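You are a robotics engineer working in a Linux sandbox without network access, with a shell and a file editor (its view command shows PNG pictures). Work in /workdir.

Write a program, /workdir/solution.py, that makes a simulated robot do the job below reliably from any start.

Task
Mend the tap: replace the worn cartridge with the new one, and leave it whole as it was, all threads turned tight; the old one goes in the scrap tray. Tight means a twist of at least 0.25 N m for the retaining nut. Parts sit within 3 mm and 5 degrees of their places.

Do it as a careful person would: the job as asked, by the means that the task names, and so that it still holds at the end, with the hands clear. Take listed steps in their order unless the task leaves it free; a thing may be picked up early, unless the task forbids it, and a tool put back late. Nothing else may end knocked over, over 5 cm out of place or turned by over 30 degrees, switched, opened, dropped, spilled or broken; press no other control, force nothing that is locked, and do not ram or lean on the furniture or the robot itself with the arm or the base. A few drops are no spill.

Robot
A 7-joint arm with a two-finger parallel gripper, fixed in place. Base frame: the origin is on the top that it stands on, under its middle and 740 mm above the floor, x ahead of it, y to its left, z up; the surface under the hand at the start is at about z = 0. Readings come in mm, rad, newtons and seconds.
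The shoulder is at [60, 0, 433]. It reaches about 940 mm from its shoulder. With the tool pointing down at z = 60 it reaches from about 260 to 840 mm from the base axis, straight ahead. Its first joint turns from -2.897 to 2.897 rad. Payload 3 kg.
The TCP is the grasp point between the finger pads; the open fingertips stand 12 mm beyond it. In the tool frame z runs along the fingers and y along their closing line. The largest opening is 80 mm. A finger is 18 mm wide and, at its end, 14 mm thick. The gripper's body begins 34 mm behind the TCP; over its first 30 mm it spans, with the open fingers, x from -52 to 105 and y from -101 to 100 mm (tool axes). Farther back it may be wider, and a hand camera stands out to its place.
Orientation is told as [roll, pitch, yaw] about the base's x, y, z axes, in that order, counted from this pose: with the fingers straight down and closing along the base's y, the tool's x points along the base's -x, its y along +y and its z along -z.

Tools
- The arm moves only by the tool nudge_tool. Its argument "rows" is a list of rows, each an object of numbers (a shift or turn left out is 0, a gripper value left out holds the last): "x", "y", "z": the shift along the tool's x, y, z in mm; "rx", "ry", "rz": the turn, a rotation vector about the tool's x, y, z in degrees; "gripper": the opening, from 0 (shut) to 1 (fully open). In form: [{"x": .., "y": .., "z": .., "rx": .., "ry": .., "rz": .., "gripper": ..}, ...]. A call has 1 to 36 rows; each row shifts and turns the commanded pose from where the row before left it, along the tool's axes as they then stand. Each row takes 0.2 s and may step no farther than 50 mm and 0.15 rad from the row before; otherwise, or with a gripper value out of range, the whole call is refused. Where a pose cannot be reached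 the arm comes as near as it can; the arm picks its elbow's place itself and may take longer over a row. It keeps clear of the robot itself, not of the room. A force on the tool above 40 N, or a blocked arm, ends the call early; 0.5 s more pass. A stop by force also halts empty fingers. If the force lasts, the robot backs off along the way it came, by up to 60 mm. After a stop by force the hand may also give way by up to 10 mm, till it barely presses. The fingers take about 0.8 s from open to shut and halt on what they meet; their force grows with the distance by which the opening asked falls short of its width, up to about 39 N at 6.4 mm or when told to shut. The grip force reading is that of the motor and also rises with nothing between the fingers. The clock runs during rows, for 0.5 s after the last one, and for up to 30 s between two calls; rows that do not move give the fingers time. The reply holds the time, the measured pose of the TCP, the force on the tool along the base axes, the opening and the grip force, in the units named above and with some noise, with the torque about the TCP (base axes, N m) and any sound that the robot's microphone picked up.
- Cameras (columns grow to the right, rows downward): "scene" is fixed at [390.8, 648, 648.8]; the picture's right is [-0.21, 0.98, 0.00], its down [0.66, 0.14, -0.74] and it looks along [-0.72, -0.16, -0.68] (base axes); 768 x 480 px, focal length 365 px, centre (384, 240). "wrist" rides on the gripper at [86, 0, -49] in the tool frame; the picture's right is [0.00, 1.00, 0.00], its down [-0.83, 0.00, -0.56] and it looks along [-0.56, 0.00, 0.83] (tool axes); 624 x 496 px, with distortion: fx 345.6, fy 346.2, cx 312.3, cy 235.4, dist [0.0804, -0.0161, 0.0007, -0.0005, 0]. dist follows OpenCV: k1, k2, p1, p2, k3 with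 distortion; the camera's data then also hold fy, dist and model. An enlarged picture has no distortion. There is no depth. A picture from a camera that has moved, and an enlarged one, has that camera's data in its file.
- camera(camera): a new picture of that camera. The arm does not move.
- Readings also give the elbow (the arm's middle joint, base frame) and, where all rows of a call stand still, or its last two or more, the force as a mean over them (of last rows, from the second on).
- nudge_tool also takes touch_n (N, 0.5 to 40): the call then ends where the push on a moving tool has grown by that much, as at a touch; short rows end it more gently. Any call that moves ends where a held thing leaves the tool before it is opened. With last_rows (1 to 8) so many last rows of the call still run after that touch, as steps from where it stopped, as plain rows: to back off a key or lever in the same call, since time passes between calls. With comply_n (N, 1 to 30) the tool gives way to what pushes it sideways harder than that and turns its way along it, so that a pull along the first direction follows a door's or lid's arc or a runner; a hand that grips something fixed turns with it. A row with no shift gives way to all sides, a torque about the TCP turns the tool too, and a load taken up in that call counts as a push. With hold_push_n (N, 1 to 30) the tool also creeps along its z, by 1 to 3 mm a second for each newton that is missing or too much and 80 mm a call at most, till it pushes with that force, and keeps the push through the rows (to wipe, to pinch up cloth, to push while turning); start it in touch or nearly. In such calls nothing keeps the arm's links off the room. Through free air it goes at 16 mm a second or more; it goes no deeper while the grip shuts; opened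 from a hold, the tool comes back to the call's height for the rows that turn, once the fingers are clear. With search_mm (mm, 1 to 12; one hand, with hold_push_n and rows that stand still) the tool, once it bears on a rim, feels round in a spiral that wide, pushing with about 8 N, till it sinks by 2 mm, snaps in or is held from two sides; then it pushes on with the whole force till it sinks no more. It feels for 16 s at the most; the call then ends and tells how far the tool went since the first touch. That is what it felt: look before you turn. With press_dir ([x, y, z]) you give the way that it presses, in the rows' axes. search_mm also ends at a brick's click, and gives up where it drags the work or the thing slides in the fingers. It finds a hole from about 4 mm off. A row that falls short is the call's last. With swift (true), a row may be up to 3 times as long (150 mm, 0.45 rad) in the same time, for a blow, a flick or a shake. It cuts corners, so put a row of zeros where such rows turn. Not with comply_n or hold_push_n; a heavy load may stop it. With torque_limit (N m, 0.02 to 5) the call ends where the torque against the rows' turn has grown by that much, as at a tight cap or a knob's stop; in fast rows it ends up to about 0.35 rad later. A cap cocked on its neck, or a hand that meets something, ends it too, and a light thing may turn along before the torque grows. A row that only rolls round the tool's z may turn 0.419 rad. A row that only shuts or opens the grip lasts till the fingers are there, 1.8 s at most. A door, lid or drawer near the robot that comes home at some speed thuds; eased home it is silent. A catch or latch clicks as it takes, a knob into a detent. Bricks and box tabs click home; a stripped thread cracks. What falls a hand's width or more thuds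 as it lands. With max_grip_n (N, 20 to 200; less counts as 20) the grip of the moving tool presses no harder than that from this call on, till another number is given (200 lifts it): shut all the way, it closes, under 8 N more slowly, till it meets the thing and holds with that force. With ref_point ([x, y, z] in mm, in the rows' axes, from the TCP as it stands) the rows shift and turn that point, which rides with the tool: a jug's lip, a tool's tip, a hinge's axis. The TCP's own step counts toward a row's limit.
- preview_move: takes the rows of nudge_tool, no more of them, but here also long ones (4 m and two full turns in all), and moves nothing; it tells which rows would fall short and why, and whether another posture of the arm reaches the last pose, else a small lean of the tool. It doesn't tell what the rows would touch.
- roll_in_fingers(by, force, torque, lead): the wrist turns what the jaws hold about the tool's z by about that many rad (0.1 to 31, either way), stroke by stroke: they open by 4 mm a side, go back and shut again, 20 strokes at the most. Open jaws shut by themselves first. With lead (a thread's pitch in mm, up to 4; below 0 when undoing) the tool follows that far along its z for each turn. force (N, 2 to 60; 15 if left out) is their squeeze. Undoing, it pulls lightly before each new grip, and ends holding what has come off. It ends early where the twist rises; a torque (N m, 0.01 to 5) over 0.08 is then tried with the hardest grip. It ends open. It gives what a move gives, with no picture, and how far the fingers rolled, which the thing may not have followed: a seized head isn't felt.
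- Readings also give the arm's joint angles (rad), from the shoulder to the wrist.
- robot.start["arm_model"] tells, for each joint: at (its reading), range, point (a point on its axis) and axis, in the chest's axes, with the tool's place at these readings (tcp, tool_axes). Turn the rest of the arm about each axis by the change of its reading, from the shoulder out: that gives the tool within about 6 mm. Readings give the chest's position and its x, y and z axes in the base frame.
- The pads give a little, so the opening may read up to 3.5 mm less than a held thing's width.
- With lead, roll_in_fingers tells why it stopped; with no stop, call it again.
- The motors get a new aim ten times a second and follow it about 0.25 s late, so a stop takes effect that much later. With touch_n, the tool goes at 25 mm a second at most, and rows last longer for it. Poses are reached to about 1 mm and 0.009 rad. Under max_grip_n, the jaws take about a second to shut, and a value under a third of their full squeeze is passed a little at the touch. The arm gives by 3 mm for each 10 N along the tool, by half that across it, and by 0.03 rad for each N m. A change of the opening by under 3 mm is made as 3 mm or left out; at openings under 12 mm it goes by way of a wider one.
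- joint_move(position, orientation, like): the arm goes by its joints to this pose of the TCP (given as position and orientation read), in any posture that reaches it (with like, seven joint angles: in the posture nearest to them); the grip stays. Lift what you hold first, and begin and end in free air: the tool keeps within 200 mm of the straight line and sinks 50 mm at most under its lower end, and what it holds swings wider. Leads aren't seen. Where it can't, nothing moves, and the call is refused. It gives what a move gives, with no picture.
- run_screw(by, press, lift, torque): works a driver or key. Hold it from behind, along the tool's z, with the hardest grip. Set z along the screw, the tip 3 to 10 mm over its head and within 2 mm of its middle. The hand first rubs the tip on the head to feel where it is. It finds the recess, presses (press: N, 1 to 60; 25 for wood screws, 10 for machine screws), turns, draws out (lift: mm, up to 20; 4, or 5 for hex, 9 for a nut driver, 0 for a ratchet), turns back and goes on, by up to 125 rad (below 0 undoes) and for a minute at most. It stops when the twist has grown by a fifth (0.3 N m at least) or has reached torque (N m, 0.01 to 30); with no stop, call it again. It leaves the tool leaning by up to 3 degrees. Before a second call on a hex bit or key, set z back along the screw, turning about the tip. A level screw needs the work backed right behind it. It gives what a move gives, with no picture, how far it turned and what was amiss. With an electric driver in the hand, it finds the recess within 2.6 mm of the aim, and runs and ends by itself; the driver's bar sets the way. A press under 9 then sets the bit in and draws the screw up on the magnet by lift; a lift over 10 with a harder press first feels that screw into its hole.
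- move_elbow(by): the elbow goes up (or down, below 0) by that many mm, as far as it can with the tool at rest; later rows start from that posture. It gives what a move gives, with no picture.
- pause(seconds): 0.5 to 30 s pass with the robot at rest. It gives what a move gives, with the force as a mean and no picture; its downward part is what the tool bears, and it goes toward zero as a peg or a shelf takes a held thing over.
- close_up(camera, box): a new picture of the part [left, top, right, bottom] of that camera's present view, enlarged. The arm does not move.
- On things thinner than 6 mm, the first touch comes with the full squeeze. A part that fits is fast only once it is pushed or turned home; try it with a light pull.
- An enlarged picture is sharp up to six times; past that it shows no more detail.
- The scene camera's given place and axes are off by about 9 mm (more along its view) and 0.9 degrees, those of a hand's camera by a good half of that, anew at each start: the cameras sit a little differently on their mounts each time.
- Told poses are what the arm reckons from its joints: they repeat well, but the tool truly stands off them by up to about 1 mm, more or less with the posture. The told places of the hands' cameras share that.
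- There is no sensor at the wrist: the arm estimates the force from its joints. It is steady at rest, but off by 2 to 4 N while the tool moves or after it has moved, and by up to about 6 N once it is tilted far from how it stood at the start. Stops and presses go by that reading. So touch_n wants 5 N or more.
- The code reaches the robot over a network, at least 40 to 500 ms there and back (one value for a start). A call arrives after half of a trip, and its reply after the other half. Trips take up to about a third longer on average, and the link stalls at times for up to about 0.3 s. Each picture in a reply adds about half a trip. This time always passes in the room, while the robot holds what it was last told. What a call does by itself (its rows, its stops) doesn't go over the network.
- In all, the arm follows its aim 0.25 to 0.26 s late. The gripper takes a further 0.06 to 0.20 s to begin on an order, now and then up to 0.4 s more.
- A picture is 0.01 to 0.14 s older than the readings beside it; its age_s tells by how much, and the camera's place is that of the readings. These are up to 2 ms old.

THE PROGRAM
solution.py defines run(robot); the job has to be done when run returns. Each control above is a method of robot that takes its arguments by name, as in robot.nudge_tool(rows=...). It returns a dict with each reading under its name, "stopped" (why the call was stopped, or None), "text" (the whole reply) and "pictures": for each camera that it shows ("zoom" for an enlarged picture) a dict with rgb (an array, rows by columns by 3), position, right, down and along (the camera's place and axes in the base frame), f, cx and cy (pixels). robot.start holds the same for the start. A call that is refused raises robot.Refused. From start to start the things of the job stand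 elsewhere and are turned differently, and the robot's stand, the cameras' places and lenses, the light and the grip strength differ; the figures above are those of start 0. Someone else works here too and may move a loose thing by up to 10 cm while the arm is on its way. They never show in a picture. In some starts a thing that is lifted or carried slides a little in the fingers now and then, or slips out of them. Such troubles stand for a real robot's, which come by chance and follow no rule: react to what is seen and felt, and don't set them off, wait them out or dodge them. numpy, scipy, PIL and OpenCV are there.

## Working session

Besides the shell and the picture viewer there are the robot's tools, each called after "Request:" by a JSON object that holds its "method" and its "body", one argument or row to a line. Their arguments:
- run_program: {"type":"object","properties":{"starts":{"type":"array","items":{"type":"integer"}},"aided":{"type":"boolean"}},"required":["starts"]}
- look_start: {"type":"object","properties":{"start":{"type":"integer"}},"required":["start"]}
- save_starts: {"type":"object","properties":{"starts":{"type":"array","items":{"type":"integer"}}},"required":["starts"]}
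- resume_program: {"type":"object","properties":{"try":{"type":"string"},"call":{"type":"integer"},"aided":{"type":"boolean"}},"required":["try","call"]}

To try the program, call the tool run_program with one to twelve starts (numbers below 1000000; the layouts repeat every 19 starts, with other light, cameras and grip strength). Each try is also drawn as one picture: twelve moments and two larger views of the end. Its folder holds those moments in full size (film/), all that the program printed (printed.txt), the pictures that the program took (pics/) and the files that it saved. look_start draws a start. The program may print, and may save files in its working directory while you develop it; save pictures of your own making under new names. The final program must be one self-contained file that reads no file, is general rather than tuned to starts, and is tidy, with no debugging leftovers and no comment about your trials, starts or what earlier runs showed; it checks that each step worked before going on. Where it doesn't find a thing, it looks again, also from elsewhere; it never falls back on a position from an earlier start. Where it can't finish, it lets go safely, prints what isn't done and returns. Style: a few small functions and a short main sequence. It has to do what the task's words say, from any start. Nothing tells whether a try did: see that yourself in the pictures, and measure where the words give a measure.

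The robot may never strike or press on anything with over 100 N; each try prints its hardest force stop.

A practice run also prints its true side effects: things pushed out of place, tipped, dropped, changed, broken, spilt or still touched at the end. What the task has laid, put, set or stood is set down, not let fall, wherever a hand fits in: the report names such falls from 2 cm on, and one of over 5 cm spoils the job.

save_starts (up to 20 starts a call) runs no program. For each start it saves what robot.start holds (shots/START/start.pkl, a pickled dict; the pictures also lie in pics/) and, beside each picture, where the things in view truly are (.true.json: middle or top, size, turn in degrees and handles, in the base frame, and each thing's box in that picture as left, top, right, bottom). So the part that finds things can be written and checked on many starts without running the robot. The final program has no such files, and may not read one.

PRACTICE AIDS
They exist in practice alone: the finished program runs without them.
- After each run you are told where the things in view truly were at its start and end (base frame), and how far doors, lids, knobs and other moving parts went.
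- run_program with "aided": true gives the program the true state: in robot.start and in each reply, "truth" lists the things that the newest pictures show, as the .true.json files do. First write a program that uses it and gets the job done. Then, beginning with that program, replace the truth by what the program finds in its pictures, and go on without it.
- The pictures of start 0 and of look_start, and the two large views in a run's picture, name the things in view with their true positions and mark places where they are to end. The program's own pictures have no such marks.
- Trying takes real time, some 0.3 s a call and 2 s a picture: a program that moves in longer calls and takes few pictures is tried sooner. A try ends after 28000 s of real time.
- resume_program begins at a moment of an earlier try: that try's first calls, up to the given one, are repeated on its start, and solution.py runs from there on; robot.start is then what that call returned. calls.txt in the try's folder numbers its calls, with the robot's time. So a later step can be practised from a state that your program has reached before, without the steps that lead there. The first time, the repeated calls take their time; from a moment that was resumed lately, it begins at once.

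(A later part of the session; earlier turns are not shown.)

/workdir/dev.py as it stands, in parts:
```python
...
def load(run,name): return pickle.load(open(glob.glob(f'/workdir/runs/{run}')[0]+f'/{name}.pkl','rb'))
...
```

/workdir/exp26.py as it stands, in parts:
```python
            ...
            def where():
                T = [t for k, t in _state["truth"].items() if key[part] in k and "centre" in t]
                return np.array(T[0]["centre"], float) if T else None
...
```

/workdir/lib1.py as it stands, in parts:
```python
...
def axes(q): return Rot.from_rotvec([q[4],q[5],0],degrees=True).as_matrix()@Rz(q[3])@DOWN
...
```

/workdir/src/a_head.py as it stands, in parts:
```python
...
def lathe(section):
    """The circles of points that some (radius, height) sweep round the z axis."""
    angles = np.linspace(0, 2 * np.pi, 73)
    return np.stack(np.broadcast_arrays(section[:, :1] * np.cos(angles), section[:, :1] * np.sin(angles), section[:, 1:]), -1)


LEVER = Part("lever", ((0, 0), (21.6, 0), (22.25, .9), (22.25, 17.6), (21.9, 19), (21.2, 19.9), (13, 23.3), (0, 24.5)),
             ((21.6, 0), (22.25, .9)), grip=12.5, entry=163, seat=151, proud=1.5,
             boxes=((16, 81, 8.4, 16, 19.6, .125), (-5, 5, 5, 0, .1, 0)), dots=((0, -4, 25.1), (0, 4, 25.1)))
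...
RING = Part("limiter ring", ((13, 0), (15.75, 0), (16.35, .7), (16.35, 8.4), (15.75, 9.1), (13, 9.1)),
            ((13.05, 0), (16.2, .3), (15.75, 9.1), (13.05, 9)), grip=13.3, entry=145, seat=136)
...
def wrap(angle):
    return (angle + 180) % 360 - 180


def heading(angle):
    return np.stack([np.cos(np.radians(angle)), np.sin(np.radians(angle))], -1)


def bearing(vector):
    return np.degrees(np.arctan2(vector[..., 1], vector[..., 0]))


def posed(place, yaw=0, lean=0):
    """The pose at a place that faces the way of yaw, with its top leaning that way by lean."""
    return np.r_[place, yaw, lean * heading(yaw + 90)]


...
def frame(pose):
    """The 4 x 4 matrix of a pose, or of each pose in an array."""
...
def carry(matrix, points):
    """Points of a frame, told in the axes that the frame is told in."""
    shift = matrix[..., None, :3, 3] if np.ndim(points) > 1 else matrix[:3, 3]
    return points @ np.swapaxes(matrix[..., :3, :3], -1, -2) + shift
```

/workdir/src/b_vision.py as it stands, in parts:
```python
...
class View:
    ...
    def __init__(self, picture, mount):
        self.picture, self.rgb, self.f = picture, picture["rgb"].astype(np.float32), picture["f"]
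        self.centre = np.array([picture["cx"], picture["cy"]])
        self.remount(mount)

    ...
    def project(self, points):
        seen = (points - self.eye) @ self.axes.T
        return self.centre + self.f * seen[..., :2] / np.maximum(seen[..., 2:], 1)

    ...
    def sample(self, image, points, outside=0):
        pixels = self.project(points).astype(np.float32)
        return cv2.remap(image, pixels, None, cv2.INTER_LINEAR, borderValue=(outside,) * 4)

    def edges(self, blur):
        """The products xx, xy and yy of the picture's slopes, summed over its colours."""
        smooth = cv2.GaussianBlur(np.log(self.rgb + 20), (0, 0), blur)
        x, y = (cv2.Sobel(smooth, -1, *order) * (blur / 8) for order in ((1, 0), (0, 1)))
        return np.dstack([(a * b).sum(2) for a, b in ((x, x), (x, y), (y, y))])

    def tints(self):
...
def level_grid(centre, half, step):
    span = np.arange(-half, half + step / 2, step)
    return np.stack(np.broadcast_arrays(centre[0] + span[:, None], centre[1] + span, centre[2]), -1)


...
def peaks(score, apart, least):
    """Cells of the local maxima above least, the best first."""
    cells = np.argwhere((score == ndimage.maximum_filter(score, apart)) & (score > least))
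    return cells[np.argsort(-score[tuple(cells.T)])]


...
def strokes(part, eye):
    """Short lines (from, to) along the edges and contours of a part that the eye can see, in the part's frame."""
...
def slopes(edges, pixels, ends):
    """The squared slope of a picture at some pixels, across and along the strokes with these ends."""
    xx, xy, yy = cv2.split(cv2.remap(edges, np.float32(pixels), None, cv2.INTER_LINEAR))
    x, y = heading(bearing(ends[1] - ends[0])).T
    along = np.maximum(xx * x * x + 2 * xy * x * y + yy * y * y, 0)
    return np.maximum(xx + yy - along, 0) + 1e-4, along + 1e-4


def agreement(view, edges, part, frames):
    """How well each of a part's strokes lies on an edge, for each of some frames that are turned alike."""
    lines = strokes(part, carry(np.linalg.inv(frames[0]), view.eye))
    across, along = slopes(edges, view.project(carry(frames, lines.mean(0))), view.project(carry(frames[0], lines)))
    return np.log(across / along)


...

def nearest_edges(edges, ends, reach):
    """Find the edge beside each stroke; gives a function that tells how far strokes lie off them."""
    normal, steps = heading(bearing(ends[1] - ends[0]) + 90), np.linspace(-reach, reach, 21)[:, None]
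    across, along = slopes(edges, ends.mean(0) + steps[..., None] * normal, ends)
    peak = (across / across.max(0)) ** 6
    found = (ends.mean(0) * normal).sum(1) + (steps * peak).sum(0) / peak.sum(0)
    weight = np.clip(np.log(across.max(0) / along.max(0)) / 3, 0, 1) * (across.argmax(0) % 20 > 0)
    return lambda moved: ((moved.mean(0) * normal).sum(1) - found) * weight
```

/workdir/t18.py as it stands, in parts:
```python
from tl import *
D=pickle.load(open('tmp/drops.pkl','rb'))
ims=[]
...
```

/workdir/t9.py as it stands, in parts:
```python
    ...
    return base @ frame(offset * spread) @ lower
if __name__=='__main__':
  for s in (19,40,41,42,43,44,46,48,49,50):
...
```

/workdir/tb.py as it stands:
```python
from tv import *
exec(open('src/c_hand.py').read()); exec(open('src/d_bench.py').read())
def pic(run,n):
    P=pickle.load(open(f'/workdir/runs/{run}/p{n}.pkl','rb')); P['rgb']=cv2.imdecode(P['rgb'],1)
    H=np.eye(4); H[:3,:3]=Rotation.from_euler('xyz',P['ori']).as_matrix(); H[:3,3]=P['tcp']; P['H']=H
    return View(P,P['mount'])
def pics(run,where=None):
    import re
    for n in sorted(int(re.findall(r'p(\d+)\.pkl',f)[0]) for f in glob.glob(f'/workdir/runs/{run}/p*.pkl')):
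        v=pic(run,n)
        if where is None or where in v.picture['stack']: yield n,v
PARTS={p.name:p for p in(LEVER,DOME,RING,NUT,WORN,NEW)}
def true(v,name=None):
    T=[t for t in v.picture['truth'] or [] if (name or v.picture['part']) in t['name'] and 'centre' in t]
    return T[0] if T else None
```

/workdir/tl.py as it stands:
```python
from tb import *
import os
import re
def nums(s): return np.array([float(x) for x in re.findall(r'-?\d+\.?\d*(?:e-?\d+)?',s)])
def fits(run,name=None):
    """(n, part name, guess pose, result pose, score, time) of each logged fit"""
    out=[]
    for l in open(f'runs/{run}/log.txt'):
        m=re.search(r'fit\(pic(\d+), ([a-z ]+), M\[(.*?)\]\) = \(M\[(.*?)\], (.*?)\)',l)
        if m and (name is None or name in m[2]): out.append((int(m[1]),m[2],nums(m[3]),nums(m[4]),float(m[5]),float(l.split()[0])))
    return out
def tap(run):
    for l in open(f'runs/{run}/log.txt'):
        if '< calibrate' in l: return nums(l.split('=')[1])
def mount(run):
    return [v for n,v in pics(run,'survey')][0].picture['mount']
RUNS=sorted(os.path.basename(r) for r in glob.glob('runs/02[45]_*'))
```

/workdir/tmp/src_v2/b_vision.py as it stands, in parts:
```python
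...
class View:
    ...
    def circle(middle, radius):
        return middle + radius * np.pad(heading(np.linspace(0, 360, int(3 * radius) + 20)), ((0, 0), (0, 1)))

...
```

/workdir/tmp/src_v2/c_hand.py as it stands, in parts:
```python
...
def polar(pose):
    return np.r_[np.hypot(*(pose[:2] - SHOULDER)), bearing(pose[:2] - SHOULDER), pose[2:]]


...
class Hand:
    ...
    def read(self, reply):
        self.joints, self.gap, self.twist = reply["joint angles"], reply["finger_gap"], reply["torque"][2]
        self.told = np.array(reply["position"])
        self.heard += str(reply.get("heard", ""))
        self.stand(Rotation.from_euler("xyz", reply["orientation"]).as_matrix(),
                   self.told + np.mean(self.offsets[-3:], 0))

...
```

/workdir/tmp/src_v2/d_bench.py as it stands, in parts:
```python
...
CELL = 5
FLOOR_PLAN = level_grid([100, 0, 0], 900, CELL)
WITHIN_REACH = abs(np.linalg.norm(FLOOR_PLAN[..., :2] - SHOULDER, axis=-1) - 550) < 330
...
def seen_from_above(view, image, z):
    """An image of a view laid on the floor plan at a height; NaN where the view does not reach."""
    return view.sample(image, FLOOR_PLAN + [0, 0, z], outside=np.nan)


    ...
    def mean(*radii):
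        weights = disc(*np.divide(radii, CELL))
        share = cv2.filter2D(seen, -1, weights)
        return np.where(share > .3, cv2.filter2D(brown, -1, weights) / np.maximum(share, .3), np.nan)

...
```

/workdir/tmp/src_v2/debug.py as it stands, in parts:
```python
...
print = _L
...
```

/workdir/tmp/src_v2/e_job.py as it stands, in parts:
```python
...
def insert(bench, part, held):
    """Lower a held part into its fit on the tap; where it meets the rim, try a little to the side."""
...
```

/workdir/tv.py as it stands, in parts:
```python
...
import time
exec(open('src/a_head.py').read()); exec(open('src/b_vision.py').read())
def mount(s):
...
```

View /workdir/tmp/a.png

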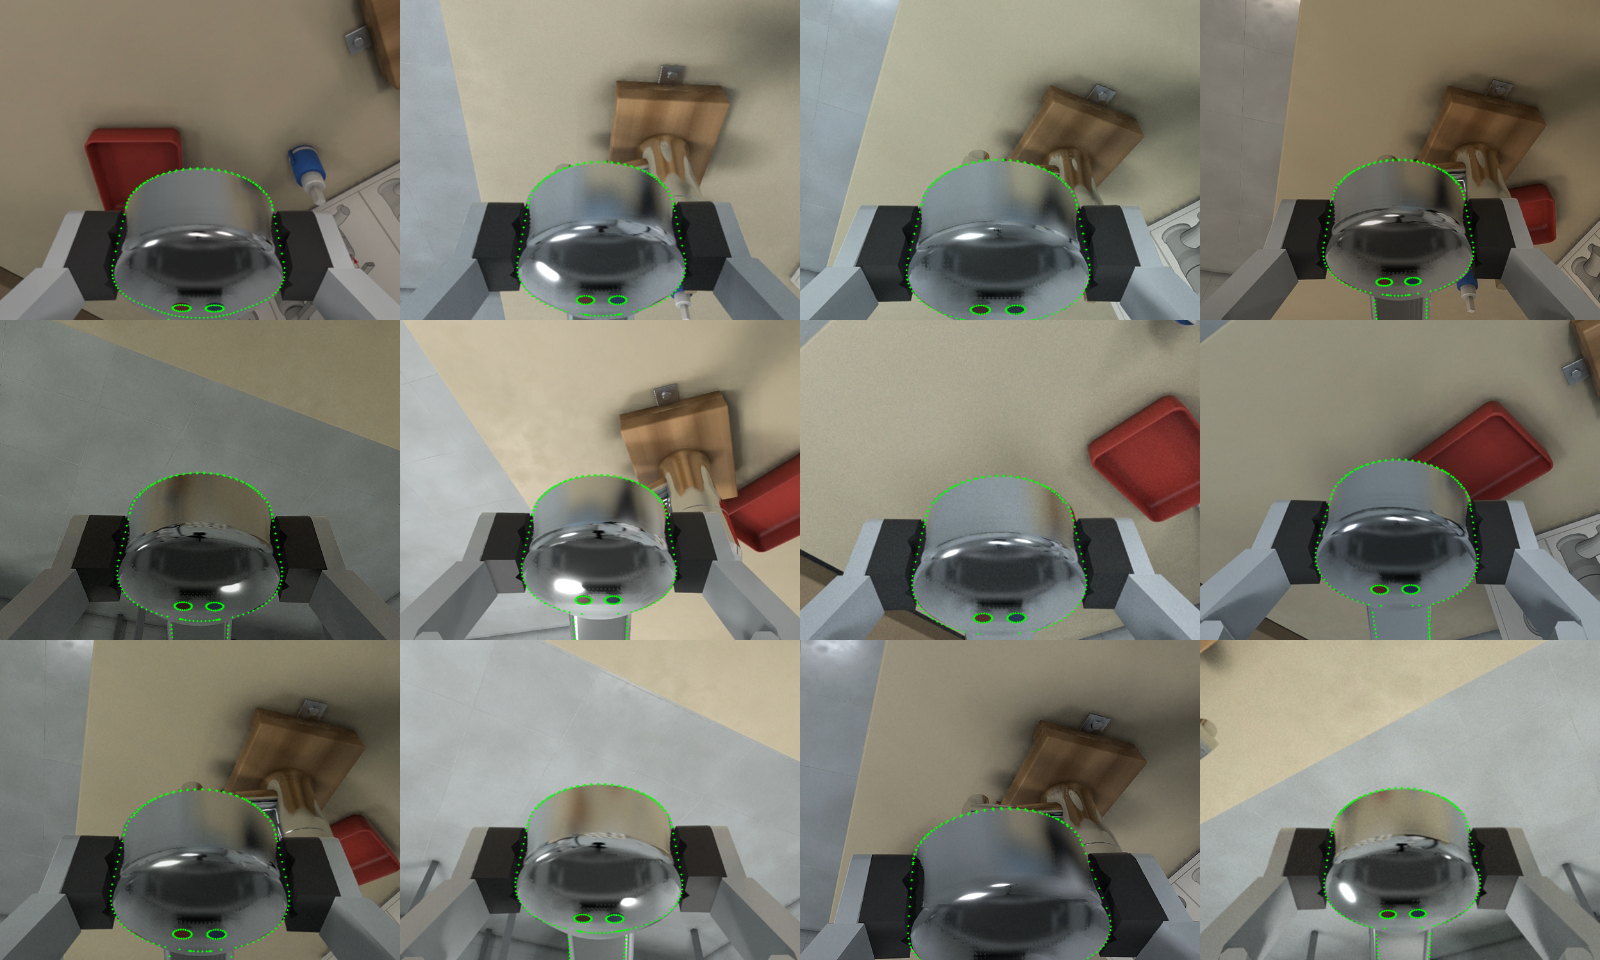

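```bash
cd /workdir; python3 - <<'E'
s=open('src/b_vision.py').read()
a=s.index('def agreement'); b=s.index('def nearest_edges')
s=s[:a]+'''def agreement(view, edges, part, frames, every=1):
    """How well each of a part's strokes lies on an edge, for each of some frames that are turned alike."""
    middle = frames[len(frames) // 2]
    lines = strokes(part, carry(np.linalg.inv(middle), view.eye))[:, ::every]
    across, along = slopes(edges, view.project(carry(frames, lines.mean(0))), view.project(carry(middle, lines)))
    return np.log(across / along)


def fit(views, part, guess, pivot, spread):
    """The frame that fits a part best, and how well. A guess is moved by about spread in the pivot's axes."""
    def placed(offsets):
        return pivot @ frame(offsets * np.array(spread)) @ np.linalg.inv(pivot) @ guess

    def score(offsets, blur):
        return sum(agreement(view, view.edges(blur * view.scale(guess[:3, 3])), part, placed(offsets)).mean(1)
                   for view in views) / len(views)

    offset, cloud, chance = np.zeros(6), np.eye(6) / 4, np.random.default_rng(0)
    for blur, count in zip(np.repeat([.9, .5, .3], 3), [2000] + [300] * 8):
        offsets = np.insert(chance.multivariate_normal(offset, cloud, count), count // 2, offset, 0)
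        best = offsets[np.argsort(.05 * (offsets ** 2).sum(1) - score(offsets, blur))[:25]]
        offset, cloud = best.mean(0), 2 * np.cov(best.T)
    for reach in (.6, .45, .3, .3):
        gauges = [nearest_edges(view, part, placed(offset), reach) for view in views]
        offset = least_squares(lambda o: np.concatenate([o] + [gauge(placed(o)) / .15 for gauge in gauges]),
                               offset, loss="soft_l1").x
    return placed(offset), score(offset[None], .2)[0]


def nearest_edges(view, part, matrix, reach):
    """Find the edge beside each stroke; gives a function that tells for a frame how far (mm) they lie off them."""
    lines, scale = strokes(part, carry(np.linalg.inv(matrix), view.eye)), view.scale(matrix[:3, 3])
    ends, steps = view.project(carry(matrix, lines)), np.linspace(-1, 1, 21)[:, None] * max(2.5, reach * scale)
    normal = heading(bearing(ends[1] - ends[0]) + 90)
    across, along = slopes(view.edges(1.2), ends.mean(0) + steps[..., None] * normal, ends)
    peak = (across / across.max(0)) ** 6
    found = ends.mean(0) + normal * ((steps * peak).sum(0) / peak.sum(0))[:, None]
    weight = np.clip(np.log(across.max(0) / along.max(0)) / 3, 0, 1) * (across.argmax(0) % 20 > 0) / scale
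    return lambda moved: ((view.project(carry(moved, lines.mean(0))) - found) * normal).sum(1) * weight
'''
s=s.replace('''        smooth = cv2.GaussianBlur(np.log(self.rgb + 20), (0, 0), blur)
        x, y = (cv2.Sobel(smooth, -1, *order) * (blur / 8) for order in ((1, 0), (0, 1)))
        return np.dstack([(a * b).sum(2) for a, b in ((x, x), (x, y), (y, y))])
''','''        blur = max(1, round(blur, 1))
        if blur not in self.known_edges:
            smooth = cv2.GaussianBlur(np.log(self.rgb + 20), (0, 0), blur)
            x, y = (cv2.Sobel(smooth, -1, *order) * (blur / 8) for order in ((1, 0), (0, 1)))
            self.known_edges[blur] = np.dstack([(a * b).sum(2) for a, b in ((x, x), (x, y), (y, y))])
        return self.known_edges[blur]
''').replace('''        self.centre = np.array([picture["cx"], picture["cy"]])''','''        self.centre, self.known_edges = np.array([picture["cx"], picture["cy"]]), {}''')
open('src/b_vision.py','w').write(s)
E
cat > t21.py <<'E'
from tl import *
import sys,copy
D=[d for d in pickle.load(open('tmp/drops.pkl','rb')) if 'near' in d and 't' in d]
def body(part):
    return replace(part,boxes=(),dots=())
def ways(n):
    k=np.arange(n)+.5; tilt=np.degrees(np.arccos(1-2*k/n)); az=k*137.508
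    return [posed([0,0,0],a,t) for a,t in zip(az,tilt)]
def rest(part,pose,place):
    M=frame(pose); P=carry(M,part.skin); mid=M[:3,:3]@[0,0,part.height/2]
    M[:3,3]=np.r_[place[:2]-mid[:2],place[2]-P[:,2].min()]; return M
def search(view,part,place,half,poses,blur=1.5,step=3):
    grid=level_grid([0,0,0],half,step).reshape(-1,3); out=[]
    e=view.edges(blur*view.scale(place))
    for p in poses:
        F=np.tile(rest(part,p,place),(len(grid),1,1)); F[:,:3,3]+=grid
        A=agreement(view,e,part,F,2); s=A.mean(1)*A.shape[1]**.3/4; k=np.argmax(s); out.append((s[k],F[k]))
    return sorted(out,key=lambda x:-x[0])
def tilt(M): return np.degrees(np.arccos(np.clip(M[2,2],-1,1)))
if __name__=='__main__':
  for i,d in enumerate(D):
    if d['t']['tilt']==0 and i%5: continue
    part=PARTS[[k for k in PARTS if d['part'][:4] in k][0]]; B=body(part)
    vs=[pic(d['run'],n) for n in d['near']]; c=np.array(d['t']['centre'])
    t0=time.time(); out=search(vs[0],B,np.r_[c[:2]+[7,-8],10],42,[np.zeros(6),posed([0,0,0],0,180)]+ways(250))
    print(i,d['run'][9:],d['near'][0],part.name[:5],'t',d['t']['tilt'],'|',' '.join('%.1f/t%d/d%d'%(s,tilt(M),np.linalg.norm(carry(M,[0,0,part.height/2])[:2]-c[:2])) for s,M in out[:6]),'%.1fs'%(time.time()-t0))
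E
time python3 t21.py
```

```text
0 1 58 lever t 0 | 3.9/t66/d40 3.8/t141/d40 3.8/t42/d40 3.8/t155/d38 3.8/t152/d43 3.7/t143/d35 1.2s
3 1 186 retai t 180 | 4.8/t180/d7 4.5/t174/d7 4.0/t171/d7 4.0/t166/d11 3.3/t145/d12 3.2/t155/d11 2.1s
5 1 271 new c t 0 | 4.3/t141/d53 4.3/t161/d49 4.3/t152/d55 4.2/t24/d45 3.9/t166/d39 3.8/t180/d47 2.5s
6 10 65 lever t 176 | 3.3/t152/d26 3.2/t174/d24 3.2/t180/d25 3.1/t171/d25 3.1/t149/d23 3.0/t162/d24 1.2s
9 10 242 new c t 17 | 3.4/t18/d2 3.3/t157/d7 3.3/t8/d4 3.2/t22/d7 3.1/t171/d15 3.0/t24/d2 2.6s
10 12 59 lever t 0 | 4.2/t17/d40 4.2/t147/d40 4.2/t152/d44 4.0/t137/d40 4.0/t155/d40 3.9/t171/d44 1.3s
13 12 186 retai t 180 | 4.6/t174/d2 4.4/t180/d2 4.3/t171/d5 4.0/t61/d29 4.0/t166/d5 3.8/t161/d8 2.3s
15 12 249 new c t 0 | 3.7/t0/d2 3.5/t8/d3 3.4/t5/d2 3.3/t18/d1 3.0/t166/d50 3.0/t15/d5 2.6s
19 14 202 retai t 90 | 3.5/t54/d42 3.0/t86/d1 2.9/t21/d38 2.7/t65/d48 2.7/t94/d2 2.7/t161/d41 2.2s
20 14 230 worn  t 0 | 3.2/t0/d5 2.7/t8/d9 2.5/t115/d37 2.4/t131/d24 2.4/t155/d7 2.3/t65/d19 2.7s
23 15 93 dome t 180 | 4.8/t180/d2 3.9/t0/d1 3.7/t174/d2 3.6/t150/d5 3.4/t5/d1 3.4/t171/d5 2.7s
25 15 193 retai t 90 | 3.9/t113/d39 3.3/t86/d34 3.2/t96/d29 2.9/t51/d42 2.8/t58/d13 2.8/t124/d13 2.3s
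26 15 221 worn  t 44 | 4.1/t22/d39 4.0/t30/d40 3.2/t8/d38 3.1/t166/d44 3.1/t134/d42 3.1/t155/d31 2.7s
27 15 257 new c t 90 | 3.0/t110/d24 2.6/t180/d28 2.4/t171/d29 2.4/t164/d29 2.4/t158/d23 2.3/t67/d11 2.7s
30 17 118 limit t 180 | 3.3/t101/d47 3.2/t90/d31 3.2/t78/d47 2.7/t88/d28 2.5/t71/d30 2.4/t92/d37 2.0s
31 17 198 retai t 180 | 5.2/t92/d38 4.5/t180/d5 4.5/t174/d5 4.4/t166/d8 4.1/t171/d5 3.9/t84/d44 2.5s
35 2 87 dome t 0 | 4.5/t0/d4 3.9/t126/d11 3.7/t5/d4 3.7/t139/d4 3.6/t8/d7 3.5/t11/d10 2.8s
37 2 187 retai t 180 | 5.1/t180/d5 4.8/t171/d8 4.3/t174/d5 3.9/t164/d8 3.7/t157/d11 3.5/t161/d11 2.4s
38 2 214 worn  t 90 | 2.6/t81/d50 2.6/t90/d3 2.5/t75/d51 2.4/t106/d3 2.3/t89/d19 2.3/t114/d55 2.9s
40 4 63 lever t 119 | 3.2/t113/d30 3.0/t161/d30 2.8/t115/d19 2.7/t38/d31 2.7/t18/d31 2.7/t99/d38 1.5s
44 4 218 worn  t 90 | 2.8/t59/d16 2.5/t174/d27 2.4/t110/d41 2.4/t100/d24 2.3/t106/d31 2.3/t171/d28 2.8s
45 4 254 new c t 0 | 4.0/t149/d59 3.9/t139/d59 3.7/t29/d51 3.6/t171/d49 3.6/t157/d53 3.6/t24/d52 2.8s
49 5 194 retai t 90 | 3.2/t85/d1 2.9/t64/d42 2.9/t113/d28 2.8/t107/d44 2.8/t69/d7 2.8/t75/d37 2.2s
50 5 222 worn  t 0 | 3.2/t0/d4 3.2/t8/d7 2.9/t152/d2 2.9/t135/d14 2.4/t5/d5 2.4/t24/d8 2.7s
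53 6 89 dome t 180 | 3.2/t180/d5 2.8/t174/d5 2.7/t166/d9 2.7/t40/d8 2.7/t155/d8 2.6/t49/d11 2.7s
55 6 193 retai t 180 | 5.4/t180/d5 5.0/t174/d5 4.0/t166/d9 3.9/t171/d5 3.4/t145/d9 3.4/t168/d5 2.3s
56 6 221 worn  t 90 | 2.7/t98/d21 2.7/t54/d51 2.5/t71/d19 2.5/t81/d4 2.4/t150/d24 2.3/t74/d21 2.6s
57 6 255 new c t 90 | 3.5/t100/d5 3.1/t58/d11 3.0/t109/d25 2.9/t94/d7 2.8/t168/d28 2.7/t129/d16 2.7s
59 7 93 dome t 180 | 5.0/t180/d2 4.5/t174/d2 4.0/t70/d25 3.6/t22/d4 3.6/t117/d14 3.6/t27/d4 2.7s
60 7 121 limit t 0 | 4.8/t113/d35 3.8/t69/d34 3.8/t63/d31 3.5/t76/d47 2.9/t120/d34 2.9/t103/d34 1.8s
61 7 194 retai t 90 | 3.9/t63/d56 3.3/t98/d8 3.3/t63/d46 3.2/t106/d17 3.1/t174/d51 3.0/t80/d48 2.0s
62 7 221 worn  t 36 | 3.2/t63/d34 3.0/t147/d33 2.8/t8/d37 2.5/t124/d34 2.3/t121/d42 2.2/t114/d44 2.4s
63 7 256 new c t 90 | 2.7/t98/d12 2.4/t80/d15 2.4/t88/d17 2.3/t63/d60 2.3/t70/d8 2.2/t153/d19 2.5s
65 8 91 dome t 0 | 4.7/t0/d4 3.9/t5/d4 3.6/t11/d10 3.6/t139/d4 3.5/t8/d7 3.4/t126/d11 2.5s
66 8 120 limit t 180 | 5.2/t32/d6 5.1/t145/d6 5.0/t24/d6 4.9/t152/d6 4.8/t157/d6 4.6/t42/d6 1.8s
real	1m22.294s
user	1m31.770s
sys	0m2.182s
```

```bash
cd /workdir; cat > t22.py <<'E'
from t21 import *
def changed(old,new):
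    h,w=new.rgb.shape[:2]
    rays=np.dstack([(np.dstack(np.meshgrid(range(w),range(h)))-new.centre)/new.f,np.ones((h,w))])@new.axes
    before=old.sample(np.log(old.rgb+20),new.eye+350*rays,np.nan); now=cv2.blur(np.log(new.rgb+20),(2,2))
    k=np.ones((3,3))
    return np.float32(np.maximum(now-cv2.dilate(before,k),cv2.erode(before,k)-now).max(2)>.15)
def cands(olds,news):
    L=[]
    for o,n in zip(olds,news):
        c=seen_from_above(n,cv2.blur(changed(o,n),(5,5)),20)
        L.append(np.where(np.isnan(c),np.nan,np.minimum(ndimage.gaussian_filter(np.nan_to_num(c),12/CELL),.3)))
    L=np.array(L); s=np.nansum(L,0)/np.maximum(np.isfinite(L).sum(0),2)*WITHIN_REACH
    s+=.1*ndimage.gaussian_filter(s,3)
    return [(s[tuple(c)],FLOOR_PLAN[tuple(c)]) for c in peaks(s,9,.04)],s
if __name__=='__main__':
  D0=[d for d in pickle.load(open('tmp/drops.pkl','rb')) if 't' in d]; prev={}
  out=[]
  for i,d in enumerate(D0):
    C,s=cands([pic(d['run'],n) for n in d['ref']],[pic(d['run'],n) for n in d['full']]); c=np.array(d['t']['centre'])
    P=prev.setdefault(d['run'],[]); C=[(s,p) for s,p in C if all(np.hypot(*(p-q)[:2])>30 for q in P) or np.hypot(*(p-c)[:2])<20]; P.append(c)
    dist=[np.hypot(*(p-c)[:2]) for s,p in C]; k=int(np.argmin(dist))
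    out.append('%d %s t%d r%d/%d d%d s%.2f'%(i,d['part'][:4],d['t']['tilt'],k,len(C),dist[k],C[k][0]))
  for i in range(0,len(out),6): print(' | '.join(out[i:i+6]))
E
time python3 t22.py
```

```text
0 leve t0 r0/1482 d24 s0.33 | 1 dome t0 r0/34 d9 s0.33 | 2 limi t0 r33/68 d93 s0.11 | 3 reta t180 r0/41 d4 s0.33 | 4 worn t0 r0/11 d136 s0.33 | 5 new  t0 r1/107 d104 s0.33
6 leve t176 r0/84 d16 s0.33 | 7 dome t0 r0/12 d196 s0.33 | 8 limi t0 r2/18 d4 s0.33 | 9 new  t17 r0/5646 d11 s0.33 | 10 leve t0 r0/31 d32 s0.33 | 11 dome t0 r0/60 d22 s0.33
12 limi t0 r8/28 d96 s0.11 | 13 reta t180 r0/49 d2 s0.33 | 14 worn t0 r1/16 d128 s0.33 | 15 new  t0 r0/33 d93 s0.33 | 16 leve t0 r0/20 d22 s0.33 | 17 dome t0 r0/13 d8 s0.33
18 limi t0 r0/19 d149 s0.33 | 19 reta t90 r0/22 d14 s0.33 | 20 worn t0 r0/26 d33 s0.33 | 21 new  t0 r3/33 d62 s0.29 | 22 leve t0 r0/54 d26 s0.33 | 23 dome t180 r0/37 d11 s0.33
24 limi t0 r0/23 d170 s0.33 | 25 reta t90 r0/34 d12 s0.33 | 26 worn t44 r0/23 d17 s0.33 | 27 new  t90 r0/63 d12 s0.33 | 28 leve t0 r0/21 d26 s0.33 | 29 dome t0 r0/12 d12 s0.33
30 limi t180 r0/33 d117 s0.33 | 31 reta t180 r0/12 d5 s0.33 | 32 worn t0 r1/27 d128 s0.23 | 33 new  t0 r0/53 d24 s0.33 | 34 leve t0 r0/42 d20 s0.33 | 35 dome t0 r0/43 d10 s0.33
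36 limi t0 r0/17 d6 s0.33 | 37 reta t180 r1/36 d10 s0.33 | 38 worn t90 r0/60 d7 s0.33 | 39 new  t0 r0/49 d26 s0.33 | 40 leve t119 r0/40 d25 s0.33 | 41 dome t0 r0/16 d5 s0.33
42 limi t0 r1/40 d129 s0.33 | 43 reta t0 r0/21 d13 s0.33 | 44 worn t90 r0/34 d190 s0.33 | 45 new  t0 r0/32 d23 s0.33 | 46 leve t0 r0/34 d18 s0.33 | 47 dome t0 r0/38 d15 s0.33
48 limi t0 r1/33 d96 s0.18 | 49 reta t90 r0/6 d5 s0.33 | 50 worn t0 r0/47 d39 s0.33 | 51 new  t0 r0/61 d25 s0.33 | 52 leve t0 r0/15 d21 s0.33 | 53 dome t180 r0/51 d8 s0.33
54 limi t0 r0/69 d160 s0.33 | 55 reta t180 r0/30 d46 s0.33 | 56 worn t90 r1/52 d16 s0.33 | 57 new  t90 r0/20 d14 s0.33 | 58 leve t0 r0/12 d29 s0.33 | 59 dome t180 r0/26 d7 s0.33
60 limi t0 r0/32 d131 s0.33 | 61 reta t90 r2/7 d107 s0.25 | 62 worn t36 r0/43 d117 s0.33 | 63 new  t90 r1/22 d38 s0.33 | 64 leve t0 r0/32 d28 s0.33 | 65 dome t0 r0/33 d15 s0.33
66 limi t180 r4/28 d135 s0.16 | 67 reta t0 r0/28 d11 s0.33 | 68 worn t0 r0/19 d37 s0.33 | 69 new  t0 r1/70 d22 s0.33
real	0m12.787s
user	0m11.292s
sys	0m2.077s
```

```bash
cd /workdir; cat > t23.py <<'E'
from t22 import *
D0=[d for d in pickle.load(open('tmp/drops.pkl','rb')) if 't' in d]
rows=[]
for i in (7,30,44):
    d=D0[i]; r=[]
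    for a,b in zip(d['ref'],d['full']):
        o,n=pic(d['run'],a),pic(d['run'],b); im=n.rgb[...,::-1].copy(); im[changed(o,n)>0,1]=255
        p=n.project(np.array(d['t']['centre'])); cv2.circle(im,tuple(p.astype(int)),30,(255,0,255),1); r.append(cv2.resize(im,(468,372)))
    rows.append(np.hstack(r))
cv2.imwrite('tmp/a.png',np.vstack(rows))
E
python3 t23.py
```

```text
[ WARN:0@0.666] global loadsave.cpp:1063 imwrite_ Unsupported depth image for selected encoder is fallbacked to CV_8U.
```

View /workdir/tmp/a.png

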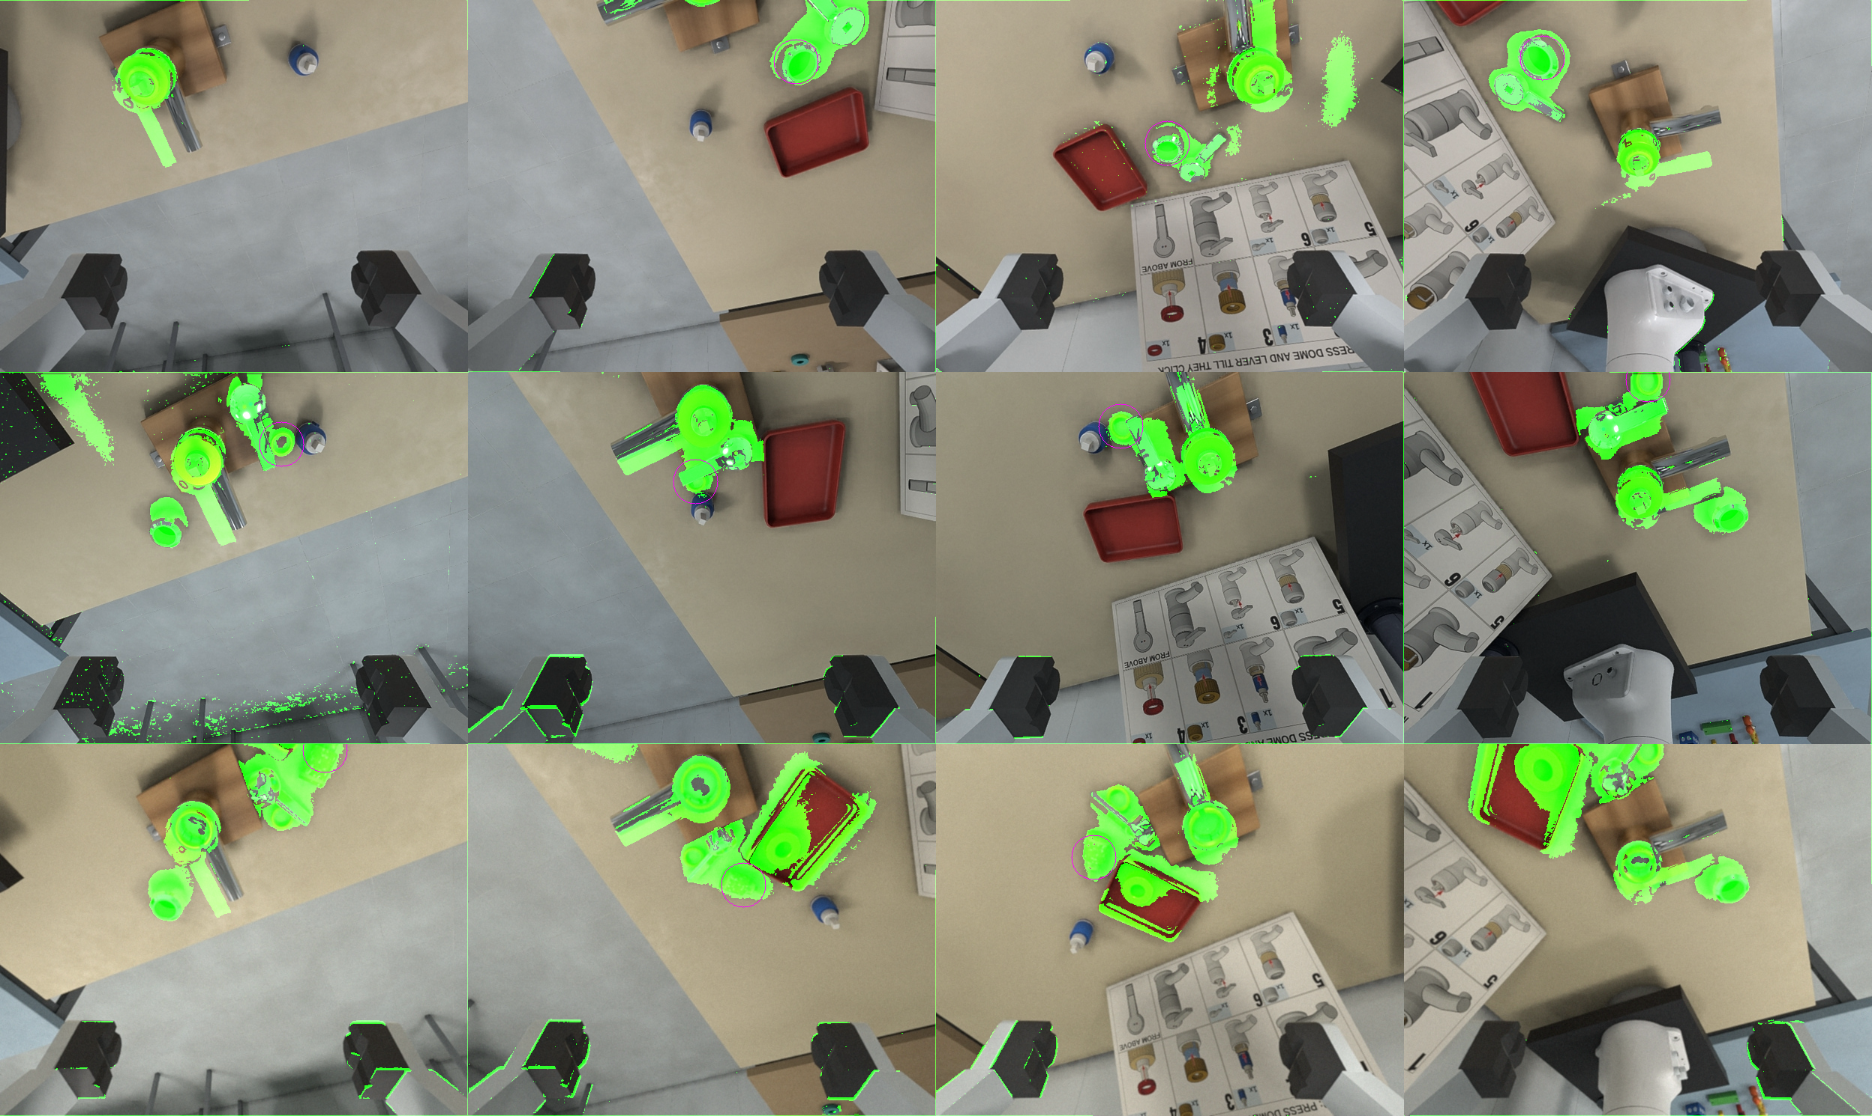

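```bash
cd /workdir; cat > t24.py <<'E'
from t21 import *
from multiprocessing import Pool
cv2.setNumThreads(1)
def scan(views,part,M,half,step=3,blur=1.5):
    F=np.tile(M,((2*half//step+1)**2,1,1)); F[:,:3,3]+=level_grid([0,0,0],half,step).reshape(-1,3)
    A=[agreement(v,v.edges(blur*v.scale(M[:3,3]*[1,1,0])),part,F,3) for v in views]
    s=sum(a.mean(1)*a.shape[1]**.2 for a in A)/len(views)/2.5; k=np.argmax(s); return s[k],F[k]
def best(c,n):
    out=[]
    for s,M in sorted(c,key=lambda x:-x[0]):
        if all(abs(M-N)[:3,3].max()>8 or abs(M-N)[:3,2].max()>.3 for _,N in out): out.append((s,M))
        if len(out)==n: break
    return out
def job(i):
    d=D[i]; part=PARTS[[k for k in PARTS if d['part'][:4] in k][0]]; B=body(part)
    vs=[pic(d['run'],n) for n in (d['near']+d['zoom'])[:3]]; c=np.array(d['t']['centre']); t0=time.time()
    c0=c[:2]+np.random.default_rng(i).uniform(-15,15,2)
    P=[np.zeros(6),posed([0,0,0],0,180)]+ways(250)
    C=[scan(vs,B,rest(B,p,np.r_[c0,z]),39 if part is LEVER else 27) for z in ((1,30) if part is LEVER else (1,)) for p in P]
    C=best(C,12 if part is LEVER else 4)
    if part.keyed: C=best([scan(vs,part,M@frame(posed([0,0,0],r)),3) for _,M in C for r in range(0,360,6)],4)
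    R=[]
    for s,M in C:
        piv=M@frame(posed([0,0,part.height/2])); R.append((*fit(vs,part,M,piv,[3,3,3,6*part.keyed,9,9])[::-1],s))
    R.sort(key=lambda x:-x[0]); M=R[0][1]
    Pk=carry(M,part.skin@np.eye(3)); lo,hi=part.skin.min(0),part.skin.max(0); mid=carry(M,(lo+hi)/2)
    ok=np.linalg.norm(mid-c)<4 and (abs(tilt(M)-d['t']['tilt'])<6 or part is RING)
    return ok,'%d %s:%d %s t%d %s | %s | %.0fs'%(i,d['run'][9:],d['near'][0],part.name[:5],d['t']['tilt'],'ok' if ok else 'BAD',' '.join('%.1f(%.1f)/t%d/d%d'%(f,s,tilt(M),np.linalg.norm(carry(M,(lo+hi)/2)-c)) for f,M,s in R),time.time()-t0)
if __name__=='__main__':
    I=[int(a) for a in sys.argv[1:]] or [i for i,d in enumerate(D) if d['t']['tilt'] or i%5==0]
    with Pool(2) as p:
        for ok,l in p.imap(job,I): print(l,flush=True)
E
time OMP_NUM_THREADS=1 OPENBLAS_NUM_THREADS=1 python3 t24.py
```

```text
0 1:58 lever t0 ok | 3.2(2.1)/t0/d0 3.2(2.3)/t0/d0 2.3(2.2)/t177/d9 1.4(2.1)/t154/d8 | 9s
3 1:186 retai t180 ok | 3.2(4.2)/t178/d1 1.4(2.3)/t40/d13 1.4(2.5)/t45/d13 1.0(2.3)/t155/d10 | 5s
5 1:271 new c t0 ok | 3.3(2.8)/t0/d1 3.1(1.9)/t0/d1 2.9(1.8)/t0/d3 1.6(1.7)/t179/d25 | 7s
6 10:65 lever t176 ok | 3.4(2.6)/t173/d2 3.3(3.4)/t173/d2 3.1(2.3)/t173/d1 2.3(2.3)/t39/d5 | 9s
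9 10:242 new c t17 ok | 3.5(2.9)/t17/d1 3.3(2.9)/t17/d2 3.2(2.5)/t17/d1 3.2(2.8)/t17/d2 | 7s
10 12:59 lever t0 ok | 3.3(2.3)/t0/d2 3.3(2.2)/t0/d2 2.3(2.3)/t169/d3 1.4(1.8)/t21/d2 | 10s
13 12:186 retai t180 ok | 4.2(2.7)/t179/d1 4.2(4.1)/t179/d1 1.7(2.5)/t51/d13 1.5(2.4)/t158/d7 | 5s
15 12:249 new c t0 ok | 2.9(2.7)/t0/d2 2.8(1.8)/t0/d3 2.8(2.0)/t0/d3 1.1(1.7)/t20/d7 | 7s
19 14:202 retai t90 ok | 3.6(2.4)/t89/d1 2.9(2.2)/t90/d1 1.0(1.9)/t0/d47 1.0(2.0)/t159/d45 | 5s
20 14:230 worn  t0 ok | 3.0(2.7)/t0/d1 1.4(1.6)/t178/d24 1.0(1.5)/t12/d5 0.8(1.3)/t85/d24 | 7s
23 15:93 dome t180 ok | 3.8(4.4)/t179/d1 1.8(2.3)/t0/d10 1.6(2.3)/t3/d7 1.3(2.1)/t167/d7 | 6s
25 15:193 retai t90 ok | 3.0(2.4)/t90/d1 2.4(2.1)/t90/d1 1.1(1.5)/t62/d9 0.6(1.4)/t24/d4 | 4s
26 15:221 worn  t44 ok | 2.1(1.5)/t44/d1 1.1(1.2)/t136/d28 0.9(1.2)/t148/d26 0.6(1.1)/t69/d25 | 7s
27 15:257 new c t90 ok | 3.4(2.4)/t89/d1 3.0(1.8)/t89/d1 1.0(1.3)/t94/d23 0.7(1.4)/t84/d17 | 7s
30 17:118 limit t180 ok | 2.8(2.5)/t177/d1 2.7(2.9)/t2/d1 2.7(2.8)/t177/d1 2.6(2.6)/t3/d1 | 4s
31 17:198 retai t180 ok | 4.0(4.2)/t179/d1 4.0(2.6)/t179/d1 3.4(2.5)/t177/d1 1.4(2.4)/t45/d11 | 5s
35 2:87 dome t0 ok | 3.5(2.1)/t0/d0 3.5(2.1)/t0/d0 3.5(3.6)/t0/d0 3.5(2.2)/t0/d0 | 6s
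37 2:187 retai t180 ok | 3.3(4.6)/t178/d0 3.1(2.3)/t177/d1 1.1(2.5)/t156/d8 1.1(2.6)/t34/d14 | 5s
38 2:214 worn  t90 ok | 2.4(1.6)/t90/d0 2.3(2.1)/t90/d0 0.6(1.4)/t119/d23 0.6(1.4)/t16/d26 | 7s
40 4:63 lever t119 ok | 2.9(3.2)/t116/d1 1.6(2.3)/t157/d4 1.6(2.1)/t157/d0 1.5(2.3)/t82/d40 | 9s
44 4:218 worn  t90 ok | 1.9(1.5)/t88/d3 0.7(1.4)/t173/d22 0.6(1.4)/t106/d18 0.6(1.4)/t17/d30 | 7s
45 4:254 new c t0 ok | 3.0(3.1)/t0/d1 2.8(1.9)/t0/d2 2.7(1.7)/t0/d3 1.6(1.7)/t177/d25 | 7s
49 5:194 retai t90 ok | 3.4(2.4)/t89/d2 2.3(2.1)/t90/d2 1.7(1.9)/t108/d39 0.5(1.8)/t110/d28 | 4s
50 5:222 worn  t0 ok | 2.3(2.4)/t0/d1 2.2(1.6)/t0/d2 1.6(1.6)/t164/d19 1.3(1.7)/t177/d21 | 6s
53 6:89 dome t180 ok | 4.1(3.9)/t179/d1 4.0(1.9)/t179/d1 1.5(2.0)/t7/d11 1.4(1.8)/t6/d7 | 6s
55 6:193 retai t180 ok | 3.7(4.3)/t179/d1 1.6(2.2)/t5/d1 1.3(2.2)/t36/d14 1.3(2.2)/t41/d12 | 5s
56 6:221 worn  t90 ok | 2.2(1.8)/t89/d2 0.7(1.2)/t146/d20 0.6(1.3)/t96/d23 0.6(1.3)/t78/d20 | 7s
57 6:255 new c t90 ok | 3.3(2.8)/t90/d1 1.5(1.9)/t89/d34 0.8(1.8)/t117/d26 0.6(2.0)/t50/d24 | 6s
59 7:93 dome t180 ok | 4.3(2.9)/t179/d1 4.3(4.3)/t179/d1 2.0(2.8)/t165/d6 1.6(2.6)/t162/d7 | 5s
60 7:121 limit t0 ok | 2.8(2.8)/t176/d1 2.8(2.5)/t1/d1 2.7(2.9)/t2/d1 2.3(2.7)/t8/d3 | 4s
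61 7:194 retai t90 ok | 3.1(2.9)/t89/d1 2.5(2.4)/t90/d2 1.1(1.8)/t109/d13 0.9(1.8)/t63/d42 | 4s
62 7:221 worn  t36 BAD | 1.4(1.4)/t149/d34 1.0(1.4)/t146/d34 0.7(1.2)/t84/d30 0.7(1.2)/t77/d36 | 6s
63 7:256 new c t90 ok | 3.2(2.0)/t90/d1 1.0(1.6)/t62/d21 0.6(1.6)/t119/d20 0.5(1.4)/t110/d20 | 7s
65 8:91 dome t0 ok | 3.5(4.0)/t0/d0 3.5(2.1)/t0/d0 3.5(2.2)/t0/d0 1.1(2.0)/t20/d10 | 5s
66 8:120 limit t180 ok | 3.5(4.4)/t177/d1 3.3(4.4)/t2/d1 3.3(3.7)/t176/d2 2.9(3.9)/t10/d3 | 4s
real	1m48.740s
user	3m25.526s
sys	0m8.133s
```

```bash
cd /workdir
cat > t25.py <<'E'
from tl import *
def box(x0,x1,y0,y1,z0,z1):
    c=np.array(list(product((x0,x1),(y0,y1),(z0,z1)))); return np.vstack([np.linspace(a,b,25) for a,b in product(c,c) if (a!=b).sum()==1])
P=np.vstack([box(-50,50,-65,65,0,30),box(-12,12,65,90,0,4),box(-12,12,-90,-65,0,4)])
S=np.vstack([np.linspace([0,0,80],[115,0,125],40),np.linspace([115,0,125],[120,0,105],10),lathe(np.array([[27,30],[27,104]])).reshape(-1,3)])
ims=[]
for run in ['025_start20','025_start23','025_start27']:
    t=tap(run); M=frame(t); print(run,t, 'spout-az',wrap(t[3]-polar(t)[1]))
    for n,v in list(pics(run,'survey'))[:4]:
        k=3; im=cv2.resize(v.rgb[...,::-1].astype(np.uint8),None,fx=k,fy=k)
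        for Q,c in((P,(0,255,0)),(S,(255,0,255))):
            for p in v.project(carry(M,Q)): cv2.circle(im,tuple(np.round(p*k+1).astype(int)),1,c,-1)
        c=v.project(carry(M,np.array([30,0,70.])))*k
        ims.append(cv2.getRectSubPix(im,(700,600),(float(np.clip(c[0],350,624*k-350)),float(np.clip(c[1],300,496*k-300)))))
cv2.imwrite('tmp/a.png',cv2.resize(np.vstack([np.hstack(ims[i:i+4]) for i in (0,4,8)]),None,fx=.68,fy=.68,interpolation=cv2.INTER_AREA))
print([int(wrap(tap(r)[3]-polar(tap(r))[1])) for r in RUNS+sorted(os.path.basename(r) for r in glob.glob('runs/026*'))])
E
python3 t25.py
```

```text
025_start20 [404.62 174.45   0.   -45.11   0.     0.  ] spout-az -71.95897704055241
025_start23 [ 409.93 -165.22    0.    -90.17    0.     -0.  ] spout-az -64.89558767717774
025_start27 [ 409.51 -265.19    0.    -90.08    0.     -0.  ] spout-az -52.89066538807833
[-81, -48, -71, 84, -64, -58, -77, -52, -71, -86, -62, -86, -68, 66, -71, -71, -61, -69, 66, -67, -48, -65, -58, -77, -69, -53]
```

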